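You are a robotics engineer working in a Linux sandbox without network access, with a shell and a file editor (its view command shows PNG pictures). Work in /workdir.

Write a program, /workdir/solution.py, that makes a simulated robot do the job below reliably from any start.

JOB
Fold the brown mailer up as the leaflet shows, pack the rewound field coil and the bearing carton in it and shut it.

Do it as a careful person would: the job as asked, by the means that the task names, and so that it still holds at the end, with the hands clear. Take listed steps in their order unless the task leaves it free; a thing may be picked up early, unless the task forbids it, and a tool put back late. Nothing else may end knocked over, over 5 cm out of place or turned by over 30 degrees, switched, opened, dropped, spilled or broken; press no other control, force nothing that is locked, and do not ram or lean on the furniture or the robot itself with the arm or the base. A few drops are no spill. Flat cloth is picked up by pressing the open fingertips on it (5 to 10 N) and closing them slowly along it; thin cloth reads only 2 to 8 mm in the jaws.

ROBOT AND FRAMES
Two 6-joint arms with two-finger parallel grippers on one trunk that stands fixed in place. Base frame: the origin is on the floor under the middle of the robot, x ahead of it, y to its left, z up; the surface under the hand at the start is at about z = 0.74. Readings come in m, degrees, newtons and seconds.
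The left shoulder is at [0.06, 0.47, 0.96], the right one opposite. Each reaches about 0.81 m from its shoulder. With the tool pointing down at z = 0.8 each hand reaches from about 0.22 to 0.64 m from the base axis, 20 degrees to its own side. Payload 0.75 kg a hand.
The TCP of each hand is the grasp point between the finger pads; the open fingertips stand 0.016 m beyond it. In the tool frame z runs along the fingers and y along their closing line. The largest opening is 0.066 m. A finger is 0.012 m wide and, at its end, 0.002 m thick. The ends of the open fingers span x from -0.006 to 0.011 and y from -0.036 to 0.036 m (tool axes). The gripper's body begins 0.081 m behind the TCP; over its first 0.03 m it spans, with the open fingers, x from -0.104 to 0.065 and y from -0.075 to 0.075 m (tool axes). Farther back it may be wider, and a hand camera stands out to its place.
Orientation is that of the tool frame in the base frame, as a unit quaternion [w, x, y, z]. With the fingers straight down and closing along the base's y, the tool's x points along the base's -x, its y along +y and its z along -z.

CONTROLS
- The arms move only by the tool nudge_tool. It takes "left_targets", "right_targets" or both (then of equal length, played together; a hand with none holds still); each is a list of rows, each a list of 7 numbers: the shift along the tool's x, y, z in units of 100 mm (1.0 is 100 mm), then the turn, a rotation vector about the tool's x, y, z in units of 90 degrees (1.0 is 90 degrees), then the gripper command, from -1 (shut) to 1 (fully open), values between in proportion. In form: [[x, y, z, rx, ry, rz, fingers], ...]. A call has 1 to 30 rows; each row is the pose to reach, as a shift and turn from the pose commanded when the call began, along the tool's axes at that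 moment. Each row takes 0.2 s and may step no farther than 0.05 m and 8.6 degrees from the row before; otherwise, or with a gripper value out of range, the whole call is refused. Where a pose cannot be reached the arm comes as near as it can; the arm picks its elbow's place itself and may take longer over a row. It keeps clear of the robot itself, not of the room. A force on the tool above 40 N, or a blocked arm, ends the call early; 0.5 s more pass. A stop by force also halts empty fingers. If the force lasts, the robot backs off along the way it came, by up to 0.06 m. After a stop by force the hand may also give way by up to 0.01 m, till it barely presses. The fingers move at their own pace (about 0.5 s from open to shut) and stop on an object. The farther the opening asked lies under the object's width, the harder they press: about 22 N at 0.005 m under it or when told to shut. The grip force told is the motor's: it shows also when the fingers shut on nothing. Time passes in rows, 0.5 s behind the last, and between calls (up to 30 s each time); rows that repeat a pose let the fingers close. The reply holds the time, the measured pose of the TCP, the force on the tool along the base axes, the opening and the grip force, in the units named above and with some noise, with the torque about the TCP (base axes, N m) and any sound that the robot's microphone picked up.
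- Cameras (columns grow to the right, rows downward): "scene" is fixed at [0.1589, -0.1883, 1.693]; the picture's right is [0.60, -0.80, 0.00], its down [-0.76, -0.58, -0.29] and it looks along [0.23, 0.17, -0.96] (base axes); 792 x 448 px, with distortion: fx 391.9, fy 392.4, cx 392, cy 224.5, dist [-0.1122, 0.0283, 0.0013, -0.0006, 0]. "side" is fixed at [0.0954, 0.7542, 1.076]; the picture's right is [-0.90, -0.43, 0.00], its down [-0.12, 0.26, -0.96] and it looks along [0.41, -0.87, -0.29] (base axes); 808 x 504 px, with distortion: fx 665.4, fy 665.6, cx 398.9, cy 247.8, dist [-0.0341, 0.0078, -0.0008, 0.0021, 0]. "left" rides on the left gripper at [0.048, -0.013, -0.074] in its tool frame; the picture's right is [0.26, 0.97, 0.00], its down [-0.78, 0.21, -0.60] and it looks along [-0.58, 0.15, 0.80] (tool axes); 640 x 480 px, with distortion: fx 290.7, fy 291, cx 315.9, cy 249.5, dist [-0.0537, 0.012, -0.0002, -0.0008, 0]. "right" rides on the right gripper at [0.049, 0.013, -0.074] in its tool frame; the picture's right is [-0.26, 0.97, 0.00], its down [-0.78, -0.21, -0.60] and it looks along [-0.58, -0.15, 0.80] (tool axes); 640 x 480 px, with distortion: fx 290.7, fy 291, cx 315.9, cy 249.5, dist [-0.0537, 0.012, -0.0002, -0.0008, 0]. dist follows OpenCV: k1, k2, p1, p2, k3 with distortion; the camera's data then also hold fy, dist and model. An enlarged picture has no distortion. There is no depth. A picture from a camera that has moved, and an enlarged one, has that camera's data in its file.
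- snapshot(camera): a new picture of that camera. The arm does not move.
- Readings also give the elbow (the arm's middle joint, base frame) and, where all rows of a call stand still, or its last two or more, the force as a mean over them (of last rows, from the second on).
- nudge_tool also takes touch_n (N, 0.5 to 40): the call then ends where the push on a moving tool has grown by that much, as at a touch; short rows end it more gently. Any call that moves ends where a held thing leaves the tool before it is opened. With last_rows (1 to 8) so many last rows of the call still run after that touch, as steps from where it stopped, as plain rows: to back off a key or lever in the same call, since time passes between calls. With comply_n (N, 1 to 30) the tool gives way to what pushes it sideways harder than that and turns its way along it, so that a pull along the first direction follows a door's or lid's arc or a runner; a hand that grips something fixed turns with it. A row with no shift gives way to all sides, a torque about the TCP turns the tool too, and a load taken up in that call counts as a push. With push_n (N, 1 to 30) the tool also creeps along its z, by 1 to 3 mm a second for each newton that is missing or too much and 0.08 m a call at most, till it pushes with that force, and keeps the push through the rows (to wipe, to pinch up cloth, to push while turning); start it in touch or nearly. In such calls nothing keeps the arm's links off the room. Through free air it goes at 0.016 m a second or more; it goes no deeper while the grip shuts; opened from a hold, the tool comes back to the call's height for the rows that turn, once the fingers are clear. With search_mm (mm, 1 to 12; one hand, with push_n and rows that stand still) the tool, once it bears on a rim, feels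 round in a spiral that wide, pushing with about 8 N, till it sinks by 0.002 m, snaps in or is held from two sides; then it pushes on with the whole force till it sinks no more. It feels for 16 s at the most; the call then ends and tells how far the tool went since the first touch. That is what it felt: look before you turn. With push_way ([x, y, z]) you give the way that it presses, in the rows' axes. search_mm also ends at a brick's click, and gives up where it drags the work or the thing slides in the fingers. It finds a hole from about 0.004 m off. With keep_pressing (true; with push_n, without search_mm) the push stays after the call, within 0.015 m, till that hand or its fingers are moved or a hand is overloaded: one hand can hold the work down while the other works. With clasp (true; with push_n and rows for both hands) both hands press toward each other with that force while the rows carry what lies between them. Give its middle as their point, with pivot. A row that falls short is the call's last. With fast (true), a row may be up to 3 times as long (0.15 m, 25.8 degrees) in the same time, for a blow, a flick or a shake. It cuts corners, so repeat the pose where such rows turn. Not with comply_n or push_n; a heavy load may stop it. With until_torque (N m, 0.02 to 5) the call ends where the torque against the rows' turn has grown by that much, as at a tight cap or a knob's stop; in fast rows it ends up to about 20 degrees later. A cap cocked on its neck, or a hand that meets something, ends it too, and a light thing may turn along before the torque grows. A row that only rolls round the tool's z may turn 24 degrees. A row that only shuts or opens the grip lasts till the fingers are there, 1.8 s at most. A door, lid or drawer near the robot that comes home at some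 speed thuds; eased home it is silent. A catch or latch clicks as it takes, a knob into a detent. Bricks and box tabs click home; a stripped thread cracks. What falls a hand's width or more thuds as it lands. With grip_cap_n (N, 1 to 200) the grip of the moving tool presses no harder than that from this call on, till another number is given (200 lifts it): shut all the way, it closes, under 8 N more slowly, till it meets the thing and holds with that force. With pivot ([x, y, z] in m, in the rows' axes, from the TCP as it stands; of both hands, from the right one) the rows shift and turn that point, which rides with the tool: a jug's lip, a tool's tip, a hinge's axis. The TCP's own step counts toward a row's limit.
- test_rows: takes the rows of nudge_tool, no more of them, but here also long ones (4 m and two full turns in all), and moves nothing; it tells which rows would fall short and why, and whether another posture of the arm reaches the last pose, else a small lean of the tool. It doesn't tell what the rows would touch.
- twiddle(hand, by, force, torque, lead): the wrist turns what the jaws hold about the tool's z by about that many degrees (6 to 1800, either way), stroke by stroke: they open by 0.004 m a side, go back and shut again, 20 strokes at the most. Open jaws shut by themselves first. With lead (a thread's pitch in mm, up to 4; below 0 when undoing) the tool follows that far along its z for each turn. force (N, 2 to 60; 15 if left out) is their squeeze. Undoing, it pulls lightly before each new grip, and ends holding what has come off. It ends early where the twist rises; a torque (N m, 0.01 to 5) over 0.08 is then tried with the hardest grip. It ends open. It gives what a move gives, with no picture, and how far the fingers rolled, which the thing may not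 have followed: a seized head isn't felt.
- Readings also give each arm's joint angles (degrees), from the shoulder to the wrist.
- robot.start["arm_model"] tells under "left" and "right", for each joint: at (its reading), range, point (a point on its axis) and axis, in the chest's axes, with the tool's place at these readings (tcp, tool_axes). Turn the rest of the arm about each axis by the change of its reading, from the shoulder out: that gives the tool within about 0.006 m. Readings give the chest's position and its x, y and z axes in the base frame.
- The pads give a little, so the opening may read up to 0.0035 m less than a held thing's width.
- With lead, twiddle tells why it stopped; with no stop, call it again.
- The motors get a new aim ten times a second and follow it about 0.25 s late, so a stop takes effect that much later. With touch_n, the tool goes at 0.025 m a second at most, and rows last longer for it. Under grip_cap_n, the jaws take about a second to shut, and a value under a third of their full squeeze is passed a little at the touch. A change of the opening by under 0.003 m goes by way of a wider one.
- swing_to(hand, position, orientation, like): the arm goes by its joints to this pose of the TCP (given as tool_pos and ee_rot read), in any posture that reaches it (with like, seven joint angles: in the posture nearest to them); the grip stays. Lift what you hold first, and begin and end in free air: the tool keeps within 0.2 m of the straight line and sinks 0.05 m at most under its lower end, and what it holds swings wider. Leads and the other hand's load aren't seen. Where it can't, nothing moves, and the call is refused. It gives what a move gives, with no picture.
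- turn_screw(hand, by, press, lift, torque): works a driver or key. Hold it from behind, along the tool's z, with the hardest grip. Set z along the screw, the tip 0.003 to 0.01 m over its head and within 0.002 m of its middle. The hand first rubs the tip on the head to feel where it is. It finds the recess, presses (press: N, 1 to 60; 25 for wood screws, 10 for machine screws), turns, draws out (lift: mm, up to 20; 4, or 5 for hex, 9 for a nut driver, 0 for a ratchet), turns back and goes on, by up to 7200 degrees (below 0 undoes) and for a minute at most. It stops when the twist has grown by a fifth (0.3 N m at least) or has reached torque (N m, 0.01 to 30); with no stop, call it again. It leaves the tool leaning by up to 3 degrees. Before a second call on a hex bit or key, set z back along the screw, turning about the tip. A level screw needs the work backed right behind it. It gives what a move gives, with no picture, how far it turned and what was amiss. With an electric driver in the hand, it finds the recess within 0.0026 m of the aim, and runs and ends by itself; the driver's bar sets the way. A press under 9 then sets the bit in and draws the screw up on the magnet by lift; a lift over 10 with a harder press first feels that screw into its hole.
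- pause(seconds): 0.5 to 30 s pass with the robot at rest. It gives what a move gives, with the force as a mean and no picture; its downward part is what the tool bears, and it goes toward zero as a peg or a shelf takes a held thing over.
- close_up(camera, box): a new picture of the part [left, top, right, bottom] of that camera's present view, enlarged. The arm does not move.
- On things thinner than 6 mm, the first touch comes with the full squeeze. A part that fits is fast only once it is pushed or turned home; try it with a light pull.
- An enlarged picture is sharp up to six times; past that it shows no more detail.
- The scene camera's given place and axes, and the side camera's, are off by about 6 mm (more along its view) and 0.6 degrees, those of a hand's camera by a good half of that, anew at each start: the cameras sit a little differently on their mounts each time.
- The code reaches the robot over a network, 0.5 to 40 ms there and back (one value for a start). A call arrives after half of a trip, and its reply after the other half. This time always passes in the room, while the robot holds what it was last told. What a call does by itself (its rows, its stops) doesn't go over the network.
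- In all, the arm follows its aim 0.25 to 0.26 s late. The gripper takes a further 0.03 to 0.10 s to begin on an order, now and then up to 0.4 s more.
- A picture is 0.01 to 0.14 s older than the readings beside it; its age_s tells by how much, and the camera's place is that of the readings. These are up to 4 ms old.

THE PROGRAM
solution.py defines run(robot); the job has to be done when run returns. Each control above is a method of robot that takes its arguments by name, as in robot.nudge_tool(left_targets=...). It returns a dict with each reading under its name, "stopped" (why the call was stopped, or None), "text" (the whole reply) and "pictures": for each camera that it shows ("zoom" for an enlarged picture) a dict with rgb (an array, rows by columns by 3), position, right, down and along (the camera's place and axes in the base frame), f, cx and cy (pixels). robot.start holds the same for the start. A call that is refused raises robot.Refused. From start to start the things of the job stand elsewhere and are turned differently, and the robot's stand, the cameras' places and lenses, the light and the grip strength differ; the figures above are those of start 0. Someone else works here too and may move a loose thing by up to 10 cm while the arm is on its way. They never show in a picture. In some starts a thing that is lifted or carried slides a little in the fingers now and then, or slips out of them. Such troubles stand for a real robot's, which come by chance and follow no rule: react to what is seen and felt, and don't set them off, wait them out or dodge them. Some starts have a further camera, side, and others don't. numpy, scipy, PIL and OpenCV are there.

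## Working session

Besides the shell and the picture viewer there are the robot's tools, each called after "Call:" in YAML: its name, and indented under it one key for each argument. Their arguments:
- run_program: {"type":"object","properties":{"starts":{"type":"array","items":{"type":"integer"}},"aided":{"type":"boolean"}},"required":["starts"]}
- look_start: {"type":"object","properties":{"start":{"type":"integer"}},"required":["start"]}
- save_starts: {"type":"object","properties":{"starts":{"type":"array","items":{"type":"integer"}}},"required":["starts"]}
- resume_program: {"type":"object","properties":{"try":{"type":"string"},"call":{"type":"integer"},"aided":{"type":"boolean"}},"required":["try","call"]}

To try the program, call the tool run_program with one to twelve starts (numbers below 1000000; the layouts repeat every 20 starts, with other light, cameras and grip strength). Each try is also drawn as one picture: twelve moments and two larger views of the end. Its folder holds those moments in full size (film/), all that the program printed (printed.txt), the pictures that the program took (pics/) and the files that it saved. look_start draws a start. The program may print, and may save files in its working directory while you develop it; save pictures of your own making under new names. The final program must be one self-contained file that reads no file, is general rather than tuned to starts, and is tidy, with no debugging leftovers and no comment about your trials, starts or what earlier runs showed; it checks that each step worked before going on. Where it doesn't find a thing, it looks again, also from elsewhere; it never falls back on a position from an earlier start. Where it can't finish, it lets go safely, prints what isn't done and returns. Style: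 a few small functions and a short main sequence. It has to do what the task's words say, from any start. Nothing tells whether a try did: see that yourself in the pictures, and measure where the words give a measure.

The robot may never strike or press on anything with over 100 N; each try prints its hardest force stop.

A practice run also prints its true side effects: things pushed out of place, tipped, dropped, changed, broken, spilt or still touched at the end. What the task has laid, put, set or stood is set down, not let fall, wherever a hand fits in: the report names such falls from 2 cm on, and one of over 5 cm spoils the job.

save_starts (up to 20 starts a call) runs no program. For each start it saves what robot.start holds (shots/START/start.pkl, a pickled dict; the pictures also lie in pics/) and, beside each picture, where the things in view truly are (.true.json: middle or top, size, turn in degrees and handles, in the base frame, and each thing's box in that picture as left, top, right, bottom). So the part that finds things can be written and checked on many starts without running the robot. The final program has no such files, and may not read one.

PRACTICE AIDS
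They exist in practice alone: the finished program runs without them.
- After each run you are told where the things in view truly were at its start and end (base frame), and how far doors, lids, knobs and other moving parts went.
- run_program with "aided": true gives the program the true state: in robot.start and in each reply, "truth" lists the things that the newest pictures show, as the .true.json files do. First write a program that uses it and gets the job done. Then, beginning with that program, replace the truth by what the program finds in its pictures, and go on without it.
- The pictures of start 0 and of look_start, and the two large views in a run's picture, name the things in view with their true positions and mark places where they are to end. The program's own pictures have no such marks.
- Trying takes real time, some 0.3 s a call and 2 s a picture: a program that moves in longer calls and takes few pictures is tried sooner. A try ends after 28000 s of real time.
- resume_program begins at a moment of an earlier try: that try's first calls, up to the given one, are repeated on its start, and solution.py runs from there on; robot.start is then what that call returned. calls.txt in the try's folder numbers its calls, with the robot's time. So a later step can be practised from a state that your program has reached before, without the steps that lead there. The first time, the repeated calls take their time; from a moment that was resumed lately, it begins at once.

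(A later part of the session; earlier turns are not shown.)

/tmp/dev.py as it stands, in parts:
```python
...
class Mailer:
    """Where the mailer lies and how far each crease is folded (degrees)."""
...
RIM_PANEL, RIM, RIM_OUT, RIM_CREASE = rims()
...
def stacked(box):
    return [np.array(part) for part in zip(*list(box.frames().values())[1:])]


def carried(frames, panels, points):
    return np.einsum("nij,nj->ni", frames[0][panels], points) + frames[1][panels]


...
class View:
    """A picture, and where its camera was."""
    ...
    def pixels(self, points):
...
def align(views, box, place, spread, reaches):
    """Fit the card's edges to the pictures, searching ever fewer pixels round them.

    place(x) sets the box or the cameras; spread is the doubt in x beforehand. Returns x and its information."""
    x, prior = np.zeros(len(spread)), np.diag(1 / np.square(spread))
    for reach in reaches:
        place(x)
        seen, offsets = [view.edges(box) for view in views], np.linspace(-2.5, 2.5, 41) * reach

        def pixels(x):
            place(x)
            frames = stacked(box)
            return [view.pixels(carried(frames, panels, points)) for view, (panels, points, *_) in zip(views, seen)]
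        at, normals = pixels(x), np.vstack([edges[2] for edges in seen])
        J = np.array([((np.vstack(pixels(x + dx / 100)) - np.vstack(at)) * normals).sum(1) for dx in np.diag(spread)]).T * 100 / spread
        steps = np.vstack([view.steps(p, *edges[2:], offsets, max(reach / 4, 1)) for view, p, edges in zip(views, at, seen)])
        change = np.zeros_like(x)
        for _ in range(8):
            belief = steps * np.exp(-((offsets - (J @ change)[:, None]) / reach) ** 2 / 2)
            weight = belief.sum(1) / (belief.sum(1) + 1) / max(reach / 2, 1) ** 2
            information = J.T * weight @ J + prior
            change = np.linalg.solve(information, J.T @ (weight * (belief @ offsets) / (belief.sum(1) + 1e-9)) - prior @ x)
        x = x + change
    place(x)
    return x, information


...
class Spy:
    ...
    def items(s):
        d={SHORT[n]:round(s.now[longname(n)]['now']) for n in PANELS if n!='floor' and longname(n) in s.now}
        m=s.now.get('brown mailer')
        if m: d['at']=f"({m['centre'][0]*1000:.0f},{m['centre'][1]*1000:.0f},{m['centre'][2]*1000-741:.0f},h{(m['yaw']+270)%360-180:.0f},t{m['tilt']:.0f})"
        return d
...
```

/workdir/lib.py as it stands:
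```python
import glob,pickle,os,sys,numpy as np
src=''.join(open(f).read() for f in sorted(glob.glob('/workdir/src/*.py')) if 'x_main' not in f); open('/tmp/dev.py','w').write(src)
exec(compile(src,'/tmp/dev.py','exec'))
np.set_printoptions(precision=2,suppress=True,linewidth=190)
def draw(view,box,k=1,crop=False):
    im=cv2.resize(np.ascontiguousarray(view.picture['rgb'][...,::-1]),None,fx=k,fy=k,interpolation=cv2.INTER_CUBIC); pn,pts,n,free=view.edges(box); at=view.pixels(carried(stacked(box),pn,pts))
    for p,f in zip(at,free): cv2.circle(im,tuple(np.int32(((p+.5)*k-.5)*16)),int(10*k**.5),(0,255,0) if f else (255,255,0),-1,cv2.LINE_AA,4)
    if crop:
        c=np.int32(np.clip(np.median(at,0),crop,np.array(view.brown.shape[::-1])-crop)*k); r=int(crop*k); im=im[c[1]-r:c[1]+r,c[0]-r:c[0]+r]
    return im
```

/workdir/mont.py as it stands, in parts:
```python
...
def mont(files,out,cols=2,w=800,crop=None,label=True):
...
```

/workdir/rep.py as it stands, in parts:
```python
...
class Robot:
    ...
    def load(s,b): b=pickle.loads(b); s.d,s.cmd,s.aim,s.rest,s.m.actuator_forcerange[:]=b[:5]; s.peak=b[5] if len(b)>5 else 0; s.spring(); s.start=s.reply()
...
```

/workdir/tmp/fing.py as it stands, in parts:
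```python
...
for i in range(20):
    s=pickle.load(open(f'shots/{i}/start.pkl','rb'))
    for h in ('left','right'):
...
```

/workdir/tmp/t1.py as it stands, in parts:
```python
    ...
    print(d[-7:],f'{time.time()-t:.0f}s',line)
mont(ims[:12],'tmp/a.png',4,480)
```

```bash
cd /workdir && python3 - <<'E'
import json,glob,pickle,numpy as np
for i in range(20):
    T={}
    for f in glob.glob(f'shots/{i}/pics/*.true.json'):
        d=json.load(open(f)); d=d if isinstance(d,list) else d.get('things',d)
        for t in d: T[t['name']]=t
    g=lambda n:(np.round(np.array(T[n]['centre'][:2])*1000).astype(int).tolist() if n in T else None)
    print(i,g('brown mailer'),'coil',g('rewound field coil'),'carton',g('bearing carton'),{n:g(n) for n in T if 'mailer' not in n and 'coil' not in n and 'carton' not in n})
for n,call,kw,r in pickle.load(open('runs/048_start8/log.pkl','rb')):
    for t in r.get('truth',[]):
        if 'mailer' not in t['name']: T[t['name']]=t
for n,t in T.items():
    if 'mailer' not in n: print(n,t['centre'],t.get('size'),t.get('yaw'))
E
cat > tmp/rect.py <<'E'
import sys; sys.path.insert(0,'.')
from lib import *; from mont import mont
ims=[]; g=np.mgrid[800:100:-2.5,600:-500:-2.5]; P=np.dstack([g[0],g[1],np.full(g[0].shape,740)])
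for i in range(20):
    v=View(pickle.load(open(f'shots/{i}/start.pkl','rb'))['pictures']['scene']); m=v.pixels(P).astype('f4'); im=cv2.remap(np.ascontiguousarray(v.picture['rgb'][...,::-1]),m[...,0],m[...,1],cv2.INTER_LINEAR)
    b=Mailer((335,40,740),0)
    for p in carried(stacked(b),RIM_PANEL,RIM)[RIM_CREASE==0]: im[int((800-p[0])/2.5),int((600-p[1])/2.5)]=(0,255,0)
    cv2.putText(im,str(i),(5,20),0,.7,(0,255,255),2); ims.append(im)
mont(ims,'tmp/a.png',4,440)
E
python3 tmp/rect.py
```

```text
0 [349, 38] coil [471, -202] carton [356, -248] {}
1 [311, 44] coil [356, -258] carton [528, -261] {}
2 [350, 12] coil [318, -228] carton [516, -270] {}
3 [322, 32] coil [310, -239] carton [452, -216] {}
4 [412, 117] coil [370, -232] carton [576, -221] {}
5 [261, 75] coil [477, -209] carton [218, -255] {}
6 [332, 26] coil [389, -285] carton [453, -202] {}
7 [311, 40] coil [549, -237] carton [314, -246] {}
8 [327, -17] coil [544, -228] carton [383, -321] {}
9 [359, 19] coil [416, -328] carton [573, -227] {'red link plug': [360, 299]}
10 [335, 70] coil [321, -271] carton [548, -238] {}
11 [326, 68] coil [378, -264] carton [498, -265] {}
12 [325, 65] coil [327, -199] carton [461, -206] {}
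13 [286, -42] coil [484, -219] carton [246, -235] {}
14 [341, 61] coil [521, -225] carton [347, -245] {}
15 [278, 11] coil [442, -240] carton [226, -240] {}
16 [361, 65] coil [349, -248] carton [624, -226] {}
17 [341, 41] coil [321, -257] carton [431, -251] {}
18 [321, 79] coil [536, -235] carton [399, -268] {}
19 [312, 57] coil [274, -252] carton [387, -237] {}
rewound field coil [0.544, -0.228, 0.748] [0.062, 0.046, 0.017] -84.0
bearing carton [0.383, -0.321, 0.748] [0.05, 0.05, 0.017] 1.0
red link plug [0.36, 0.299, 0.762] [0.03, 0.012, 0.033] -90.0
blue link plug [0.36, 0.345, 0.762] [0.03, 0.012, 0.033] -90.0
yellow pilot lamp [0.42, 0.301, 0.763] [0.018, 0.018, 0.036] -90.0
red pilot lamp [0.42, 0.345, 0.763] [0.018, 0.018, 0.036] -90.0
lamp block [0.39, 0.345, 0.747] [0.14, 0.104, 0.014] -90.0
yellow link plug [0.36, 0.391, 0.762] [0.03, 0.012, 0.033] -90.0
green pilot lamp [0.42, 0.389, 0.763] [0.018, 0.018, 0.036] -90.0
large thumb nut [0.488, 0.38, 0.747] [0.024, 0.024, 0.014] -90.0
```

View /workdir/tmp/a.png

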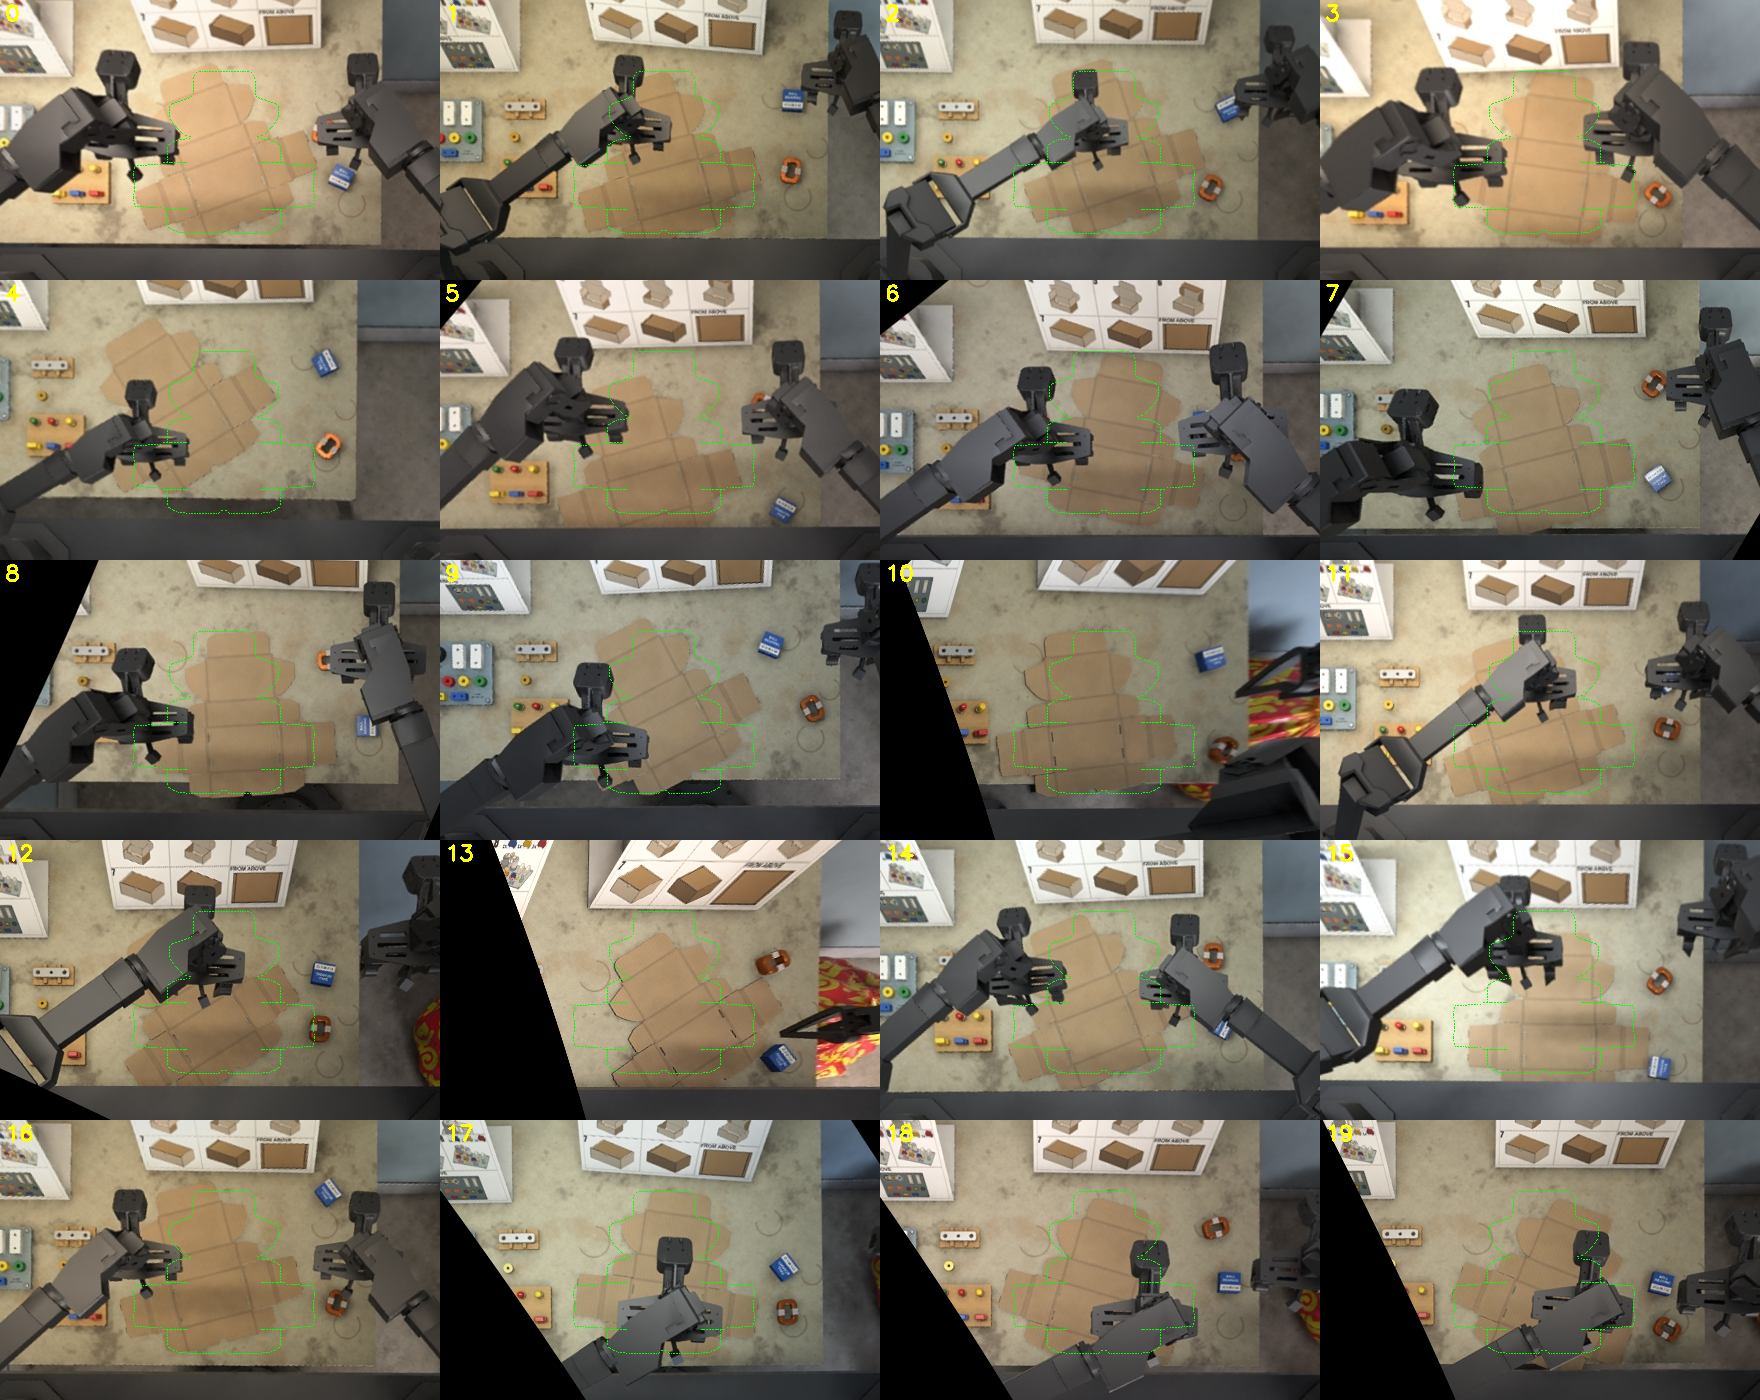

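```bash
cd /workdir && ls && wc -l src/*.py && cat src/a_arm.py
```

```text
__pycache__
kin.py
last.sh
lib.py
mk.py
mont.py
old
pics
rep.py
runs
shots
sim.py
solution.py
src
start0
survey.pkl
tmp
vis0.py
  314 src/a_arm.py
   88 src/b_box.py
  235 src/c_see.py
  282 src/d_ops.py
  130 src/e_close.py
   70 src/y_dev.py
   39 src/z_steps.py
 1158 total
"""Fold the brown mailer, pack the field coil and the bearing carton in it, and shut it.

Lengths are in mm. The mailer's frame has its origin under the middle of the floor panel, u toward
the lid, v to the left and z up. Moves are written for the left hand and mirrored for the right.
"""
from collections import namedtuple

import cv2
import numpy as np
from scipy.ndimage import map_coordinates
from scipy.optimize import least_squares
from scipy.spatial.transform import Rotation

rad = np.radians
X, Y, Z = np.eye(3)


class Trouble(Exception):
    """A step that could not be done."""


def turn(vector):
    return Rotation.from_rotvec(vector).as_matrix()


def rotvec(matrix):
    return Rotation.from_matrix(matrix).as_rotvec()


def about(axis, degrees):
    return turn(np.multiply(axis, rad(degrees)))


def cos(degrees):
    return np.cos(rad(degrees))


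def sin(degrees):
    return np.sin(rad(degrees))


# ---------------------------------------------------------------- arms

UPPER_ARM, FOREARM, HAND = np.array([59.55, 0, 300]), 300, 199.8
LIMITS = rad([[-175, -104, 18, -175, -105, -175], [175, 70, 178, 175, 126, 175]])
STIFFNESS = 1000 * np.array([43, 265, 227, 10.4, 60, 10.4])
TIP = np.array([2.5, 0, 15.3])
OPEN = 66
TABLE = 740
MIDDLE = np.array([350, 0, 850])

# A tool's place and axes, the jaws' opening, and the force and torque that the tool is to exert there.
Pose = namedtuple("Pose", "place axes grip load", defaults=[np.zeros(6)])


def chain(side, q):
    """The tool's place and axes, and each joint's place and axis."""
    shoulder = np.array([60, 470 * side, 960])
    waist = turn(Z * q[0])
    upper = waist @ turn(Y * q[1])
    fore = upper @ turn(Y * q[2])
    rolled = fore @ turn(Z * q[3])
    tool = rolled @ turn(Y * q[4]) @ turn(Z * q[5])
    elbow = shoulder + upper @ UPPER_ARM
    wrist = elbow + fore[:, 2] * FOREARM
    places = np.array([shoulder, shoulder, elbow, wrist, wrist, wrist])
    axes = np.array([Z, waist[:, 1], waist[:, 1], fore[:, 2], rolled[:, 1], tool[:, 2]])
    return wrist + tool[:, 2] * HAND, tool, places, axes


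def forward(side, q):
    return chain(side, q)[:2]


def jacobian(side, q):
    p, _, places, axes = chain(side, q)
    return np.vstack([np.cross(axes, p - places).T, axes.T])


def inverse(side, p, R, near):
    """The joint angles for a pose; of the wrist's two postures, the one nearer to `near`."""
    w = p - R[:, 2] * HAND - [60, 470 * side, 960]
    upper, kink = np.linalg.norm(UPPER_ARM), np.arctan2(UPPER_ARM[0], UPPER_ARM[2])
    bend = np.arccos(np.clip((w @ w - upper ** 2 - FOREARM ** 2) / (2 * upper * FOREARM), -1, 1))
    waist = np.arctan2(w[1], w[0])
    lift = np.arctan2(np.hypot(*w[:2]), w[2]) - np.arctan2(FOREARM * np.sin(bend), upper + FOREARM * np.cos(bend))
    W = (turn(Z * waist) @ turn(Y * (lift + bend))).T @ R
    postures = [np.array([waist, lift - kink, bend + kink, np.arctan2(s * W[1, 2], s * W[0, 2]),
                          s * np.arccos(np.clip(W[2, 2], -1, 1)), np.arctan2(s * W[2, 1], -s * W[2, 0])]) for s in (1, -1)]
    return min(postures, key=lambda q: np.linalg.norm(q - near))


def gap(a, b):
    """Shift and turn that lead from pose b to pose a."""
    return np.r_[a[0] - b[0], rotvec(a[1] @ b[1].T)]


class Arm:
    """One arm, with its errors of build and a running estimate of how its soft joints trail their commands.

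    The errors are the joints' zeros (6 numbers), the stand's shift (3) and tilt (2), and the
    camera's shift (3) and turn (3). The estimate holds the error of the remembered command (6 numbers), each joint's friction
    band (6) and steady lag (6), and what the arm's weight adds to lag (3) and band (2).
    """

    def __init__(self, name, reply):
        self.name, self.side = name, 1 if name == "left" else -1
        self.errors, self.way, self.grip = np.zeros(17), np.zeros(6), OPEN
        self.state = np.r_[np.zeros(6), rad([.15, .7, .45, .25, .2, .2]), np.zeros(11)]
        self.doubt = np.diag(rad([0] * 6 + [.06, .2, .15, .1, .1, .1, .05, .2, .15, .05, .1, .05,
                                            .5, .3, .2, .2, .2]) ** 2)
        self.read(reply)
        self.restart()

    def read(self, reply):
        q = rad(np.delete(reply[self.name + "_joint angles"], 2)) * [self.side * -1, 1, 1, self.side * -1, 1, self.side * -1]
        told = (1000 * np.array(reply[self.name + "_tool_pos"]),
                Rotation.from_quat(np.roll(reply[self.name + "_ee_rot"], -1)).as_matrix())
        weight = np.array([10] * 3 + [1000] * 3)
        self.q = q + np.linalg.lstsq(np.vstack([jacobian(self.side, q) * weight[:, None], 2000 * np.eye(6)]),
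                                     np.r_[gap(told, forward(self.side, q)) * weight, np.zeros(6)], rcond=None)[0]
        self.opening = 1000 * reply[self.name + "_opening"]

    def restart(self):
        """Take up from where the arm stands, as the robot does after a stop."""
        self.goal, self.sent, self.load = self.q.copy(), forward(self.side, self.q), np.zeros(6)
        self.shift(np.zeros(3))

    def shift(self, miss):
        """Put a miss down to the remembered command, which is in doubt from then on."""
        self.sent = self.sent[0] + miss, self.sent[1]
        self.doubt[:6], self.doubt[:, :6] = 0, 0
        self.doubt[:6, :6] = np.diag([4] * 3 + [.01] * 3) ** 2

    def lag_terms(self, q, way):
        p, R, places, axes = chain(self.side, q)
        lever = -np.cross(axes, p - 120 * R[:, 2] - places)[:, 2] / [1, 500, 300, 1, 80, 1]
        weight = np.zeros((6, 5))
        weight[[1, 2, 4], [0, 1, 2]] = lever[[1, 2, 4]]
        weight[[1, 2], [3, 4]] = way[1:3] * (1 - abs(lever[1:3]))
        return np.hstack([-np.diag(way), np.eye(6), weight])

    def command(self, q, way, load):
        """Joint command under which the arm comes to q and exerts this load there."""
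        return q - self.lag_terms(q, way) @ self.state[6:] + jacobian(self.side, q).T @ load / STIFFNESS

    def learn(self, before):
        """Kalman update from a stop in free air."""
        moved = ((abs(self.q - before) > rad(.1)) | ((self.goal - self.q) * self.way > 0)) & (self.way != 0)
        here, J = forward(self.side, self.q), jacobian(self.side, self.q)
        carry = np.eye(6)
        carry[:3, 3:] = np.cross(here[0] - MIDDLE, np.eye(3))
        H = np.hstack([carry, J @ self.lag_terms(self.q, self.way)])
        noise = J * (rad([.05, .12, .1, .12, .1, .12]) * np.where(moved, 1, 8)) ** 2 @ J.T
        self.doubt += np.diag(rad([0] * 6 + [.005] * 6 + [.01, .03, .03, .02, .02, .02] + [0] * 5) ** 2)
        gain = self.doubt @ H.T @ np.linalg.inv(H @ self.doubt @ H.T + noise + np.diag([.2] * 3 + [.001] * 3) ** 2)
        self.state += gain @ (gap(here, self.sent) - H @ self.state)
        self.doubt -= gain @ H @ self.doubt
        fix = carry @ self.state[:6]
        self.sent = self.sent[0] + fix[:3], turn(fix[3:]) @ self.sent[1]
        self.state[:6] = 0

    def stand(self):
        shoulder, tilt = np.array([60, 470 * self.side, 960]), turn(np.r_[self.errors[9:11], 0])
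        return shoulder + self.errors[6:9] - tilt @ shoulder, tilt

    def tool(self, q):
        """Where the tool truly is at these joint readings."""
        (shift, tilt), (p, R) = self.stand(), forward(self.side, q + self.errors[:6])
        return shift + tilt @ p, tilt @ R

    def joints(self, pose, near):
        shift, tilt = self.stand()
        q = inverse(self.side, tilt.T @ (pose[0] - shift), tilt.T @ pose[1], near) - self.errors[:6]
        if (q < LIMITS[0]).any() or (q > LIMITS[1]).any():
            raise Trouble(f"a place is out of the {self.name} arm's reach")
        return q

    def actual(self):
        return Pose(*self.tool(self.q), self.grip, self.load)

    def aim(self):
        return Pose(*self.tool(self.goal), self.grip, self.load)

    def line(self, poses, step):
        """Joint rows along straight lines through the poses."""
        rows, q, (p0, R0, _, f0) = [], self.goal, self.aim()
        for p, R, g, f in poses:
            w = rotvec(R0.T @ R)
            n = max(1, int(np.ceil(max(np.linalg.norm(p - p0) / step, np.linalg.norm(w) / rad(7.5)) - .01)))
            for t in np.arange(1, n + 1) / n:
                q = self.joints((p0 + (p - p0) * t, R0 @ turn(w * t)), q)
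                rows.append((q, g, f0 + (f - f0) * t))
            p0, R0, f0 = p, R, f
        return rows


class Rig:
    """Both arms: turns lists of poses into calls of the robot."""

    def __init__(self, robot):
        self.robot, self.reply = robot, robot.start
        self.arms = self.left, self.right = Arm("left", robot.start), Arm("right", robot.start)

    def take(self, reply):
        self.reply = reply
        self.left.read(reply)
        self.right.read(reply)

    def send(self, plans, **options):
        """Play rows of (command, goal, way, grip, load), cut up into the steps that the robot takes."""
        rows, last = [], {arm: inverse(arm.side, *arm.sent, arm.goal) for arm in plans}
        for k in range(max(map(len, plans.values()))):
            row = {arm: plan[min(k, len(plan) - 1)] for arm, plan in plans.items()}
            steps = [gap(forward(arm.side, row[arm][0]), forward(arm.side, last[arm])) for arm in plans]
            n = max(1, *(int(np.ceil(max(np.linalg.norm(s[:3]) / 46, np.linalg.norm(s[3:]) / rad(8.1)))) for s in steps))
            rows += [{arm: (last[arm] + (row[arm][0] - last[arm]) * j / n, *row[arm][1:]) for arm in plans}
                     for j in range(1, n + 1)]
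            last = {arm: row[arm][0] for arm in plans}
        for first in range(0, len(rows), 30):
            targets = {arm.name + "_targets": [] for arm in plans}
            for arm in plans:
                p0, R0 = arm.sent
                for row in rows[first:first + 30]:
                    command, arm.goal, arm.way, arm.grip, arm.load = row[arm]
                    p, R = arm.sent = forward(arm.side, command)
                    targets[arm.name + "_targets"].append(
                        np.r_[R0.T @ (p - p0) / 100, rotvec(R0.T @ R) / rad(90), np.clip(2 * arm.grip / OPEN - 1, -1, 1)].tolist())
            self.take(self.robot.nudge_tool(**targets, **options))
            short = [why for key, why in self.reply.items() if "out of reach" in key]
            if short or self.reply["stopped"]:
                for arm in plans:
                    arm.restart()
                if short:
                    raise Trouble(f"a move fell short: {short[0]}")
                return False
        return True

    def play(self, paths, rest=False, free=False, **options):
        """Follow joint rows. rest: end with the joints' friction unloaded; free: the path ends in
        free air, where lag can be learned."""
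        plans = {}
        for arm, rows in paths.items():
            way, mark, plans[arm] = arm.way, arm.q, []
            for q, grip, load in rows + rows[-1:] * free:
                moves = abs(q - mark) > rad(.04)
                way, mark = np.where(moves, np.sign(q - mark), way), np.where(moves, q, mark)
                plans[arm].append((arm.command(q, way, load), q, way, grip, load))
            if rest:
                plans[arm].append((arm.command(q, 0 * way, load), q, 0 * way, grip, load))
        before = {arm: arm.q for arm in paths}
        done = self.send(plans, **options)
        for arm in paths if done and free else ():
            arm.learn(before[arm])
        return done

    def move(self, arm, *poses, step=40, **options):
        return self.play({arm: arm.line(poses, step)}, **options)

    def swing(self, targets, flipped=()):
        """Go through free air by the joints, both arms at once if both are given. The arms named
        in `flipped` end with the wrist bent upward."""
        paths = {}
        for arm, pose in targets.items():
            q = arm.joints(pose, np.eye(6)[4] * (-999 if arm in flipped else 999))
            steps = jacobian(arm.side, (q + arm.goal) / 2) @ (q - arm.goal)
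            n = 1 + int(max(np.linalg.norm(steps[:3]) / 42, np.linalg.norm(steps[3:]) / rad(7.4)))
            share = np.tile(np.arange(1, n + 1)[:, None] / n, 6)
            if q[4] * arm.goal[4] < 0:  # the forearm must not roll while the wrist passes through straight
                before, at, after = np.sort(np.clip((rad([-16, 0, 16]) - arm.goal[4]) / (q - arm.goal)[4], .01, .99))
                share[:, 3] = np.interp(share[:, 3], [0, before, after, 1], [0, at, at, 1])
            paths[arm] = [(arm.goal + (q - arm.goal) * row, pose.grip, pose.load) for row in share]
        return self.play(paths, free=True, grip_cap_n=200)

    def reach(self, arm, *poses, within=.8, step=40):
        """Move through free air and trim the last pose until the arm truly stands there."""
        self.move(arm, *poses, step=step, free=True)
        for _ in range(3):
            if np.linalg.norm(arm.actual()[0] - poses[-1][0]) < within:
                break
            self.move(arm, poses[-1], free=True)

    def steer(self, paths, step=6, most=14):
        """Move against the card's springs, and add to the commands till the hands are as low as they should be."""
        added = dict.fromkeys(paths, 0)
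        for _ in range(5):
            if self.play({arm: arm.line(poses, step) for arm, poses in paths.items()}):
                high = {arm: (arm.actual().place - poses[-1].place)[2] for arm, poses in paths.items()}
                if max(map(abs, high.values())) < 2:
                    return
                for arm in paths:
                    added[arm] += high[arm]
                    arm.shift(high[arm] * Z)
                if max(added.values()) > most:
                    raise Trouble("something is in the hand's way")
            paths = {arm: poses[-1:] for arm, poses in paths.items()}

    def press(self, arm, load):
        """Exert another load where the arm stands."""
        return self.send({arm: [(arm.command(arm.goal, np.zeros(6), load), arm.goal, np.zeros(6), arm.grip, load)]})

    def jaws(self, arm, opening, **options):
        """Move the fingers alone, and wait till they stand."""
        for _ in range(4):
            before = arm.opening
            self.take(self.robot.nudge_tool(**{arm.name + "_targets": [[0] * 6 + [2 * opening / OPEN - 1]] * 2}, **options))
            arm.grip = opening
            if self.reply["stopped"]:
                arm.restart()
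            if abs(arm.opening - before) < .5 or abs(arm.opening - opening) < 1:
                break

    def wait(self, seconds):
        self.take(self.robot.pause(seconds=seconds))
```

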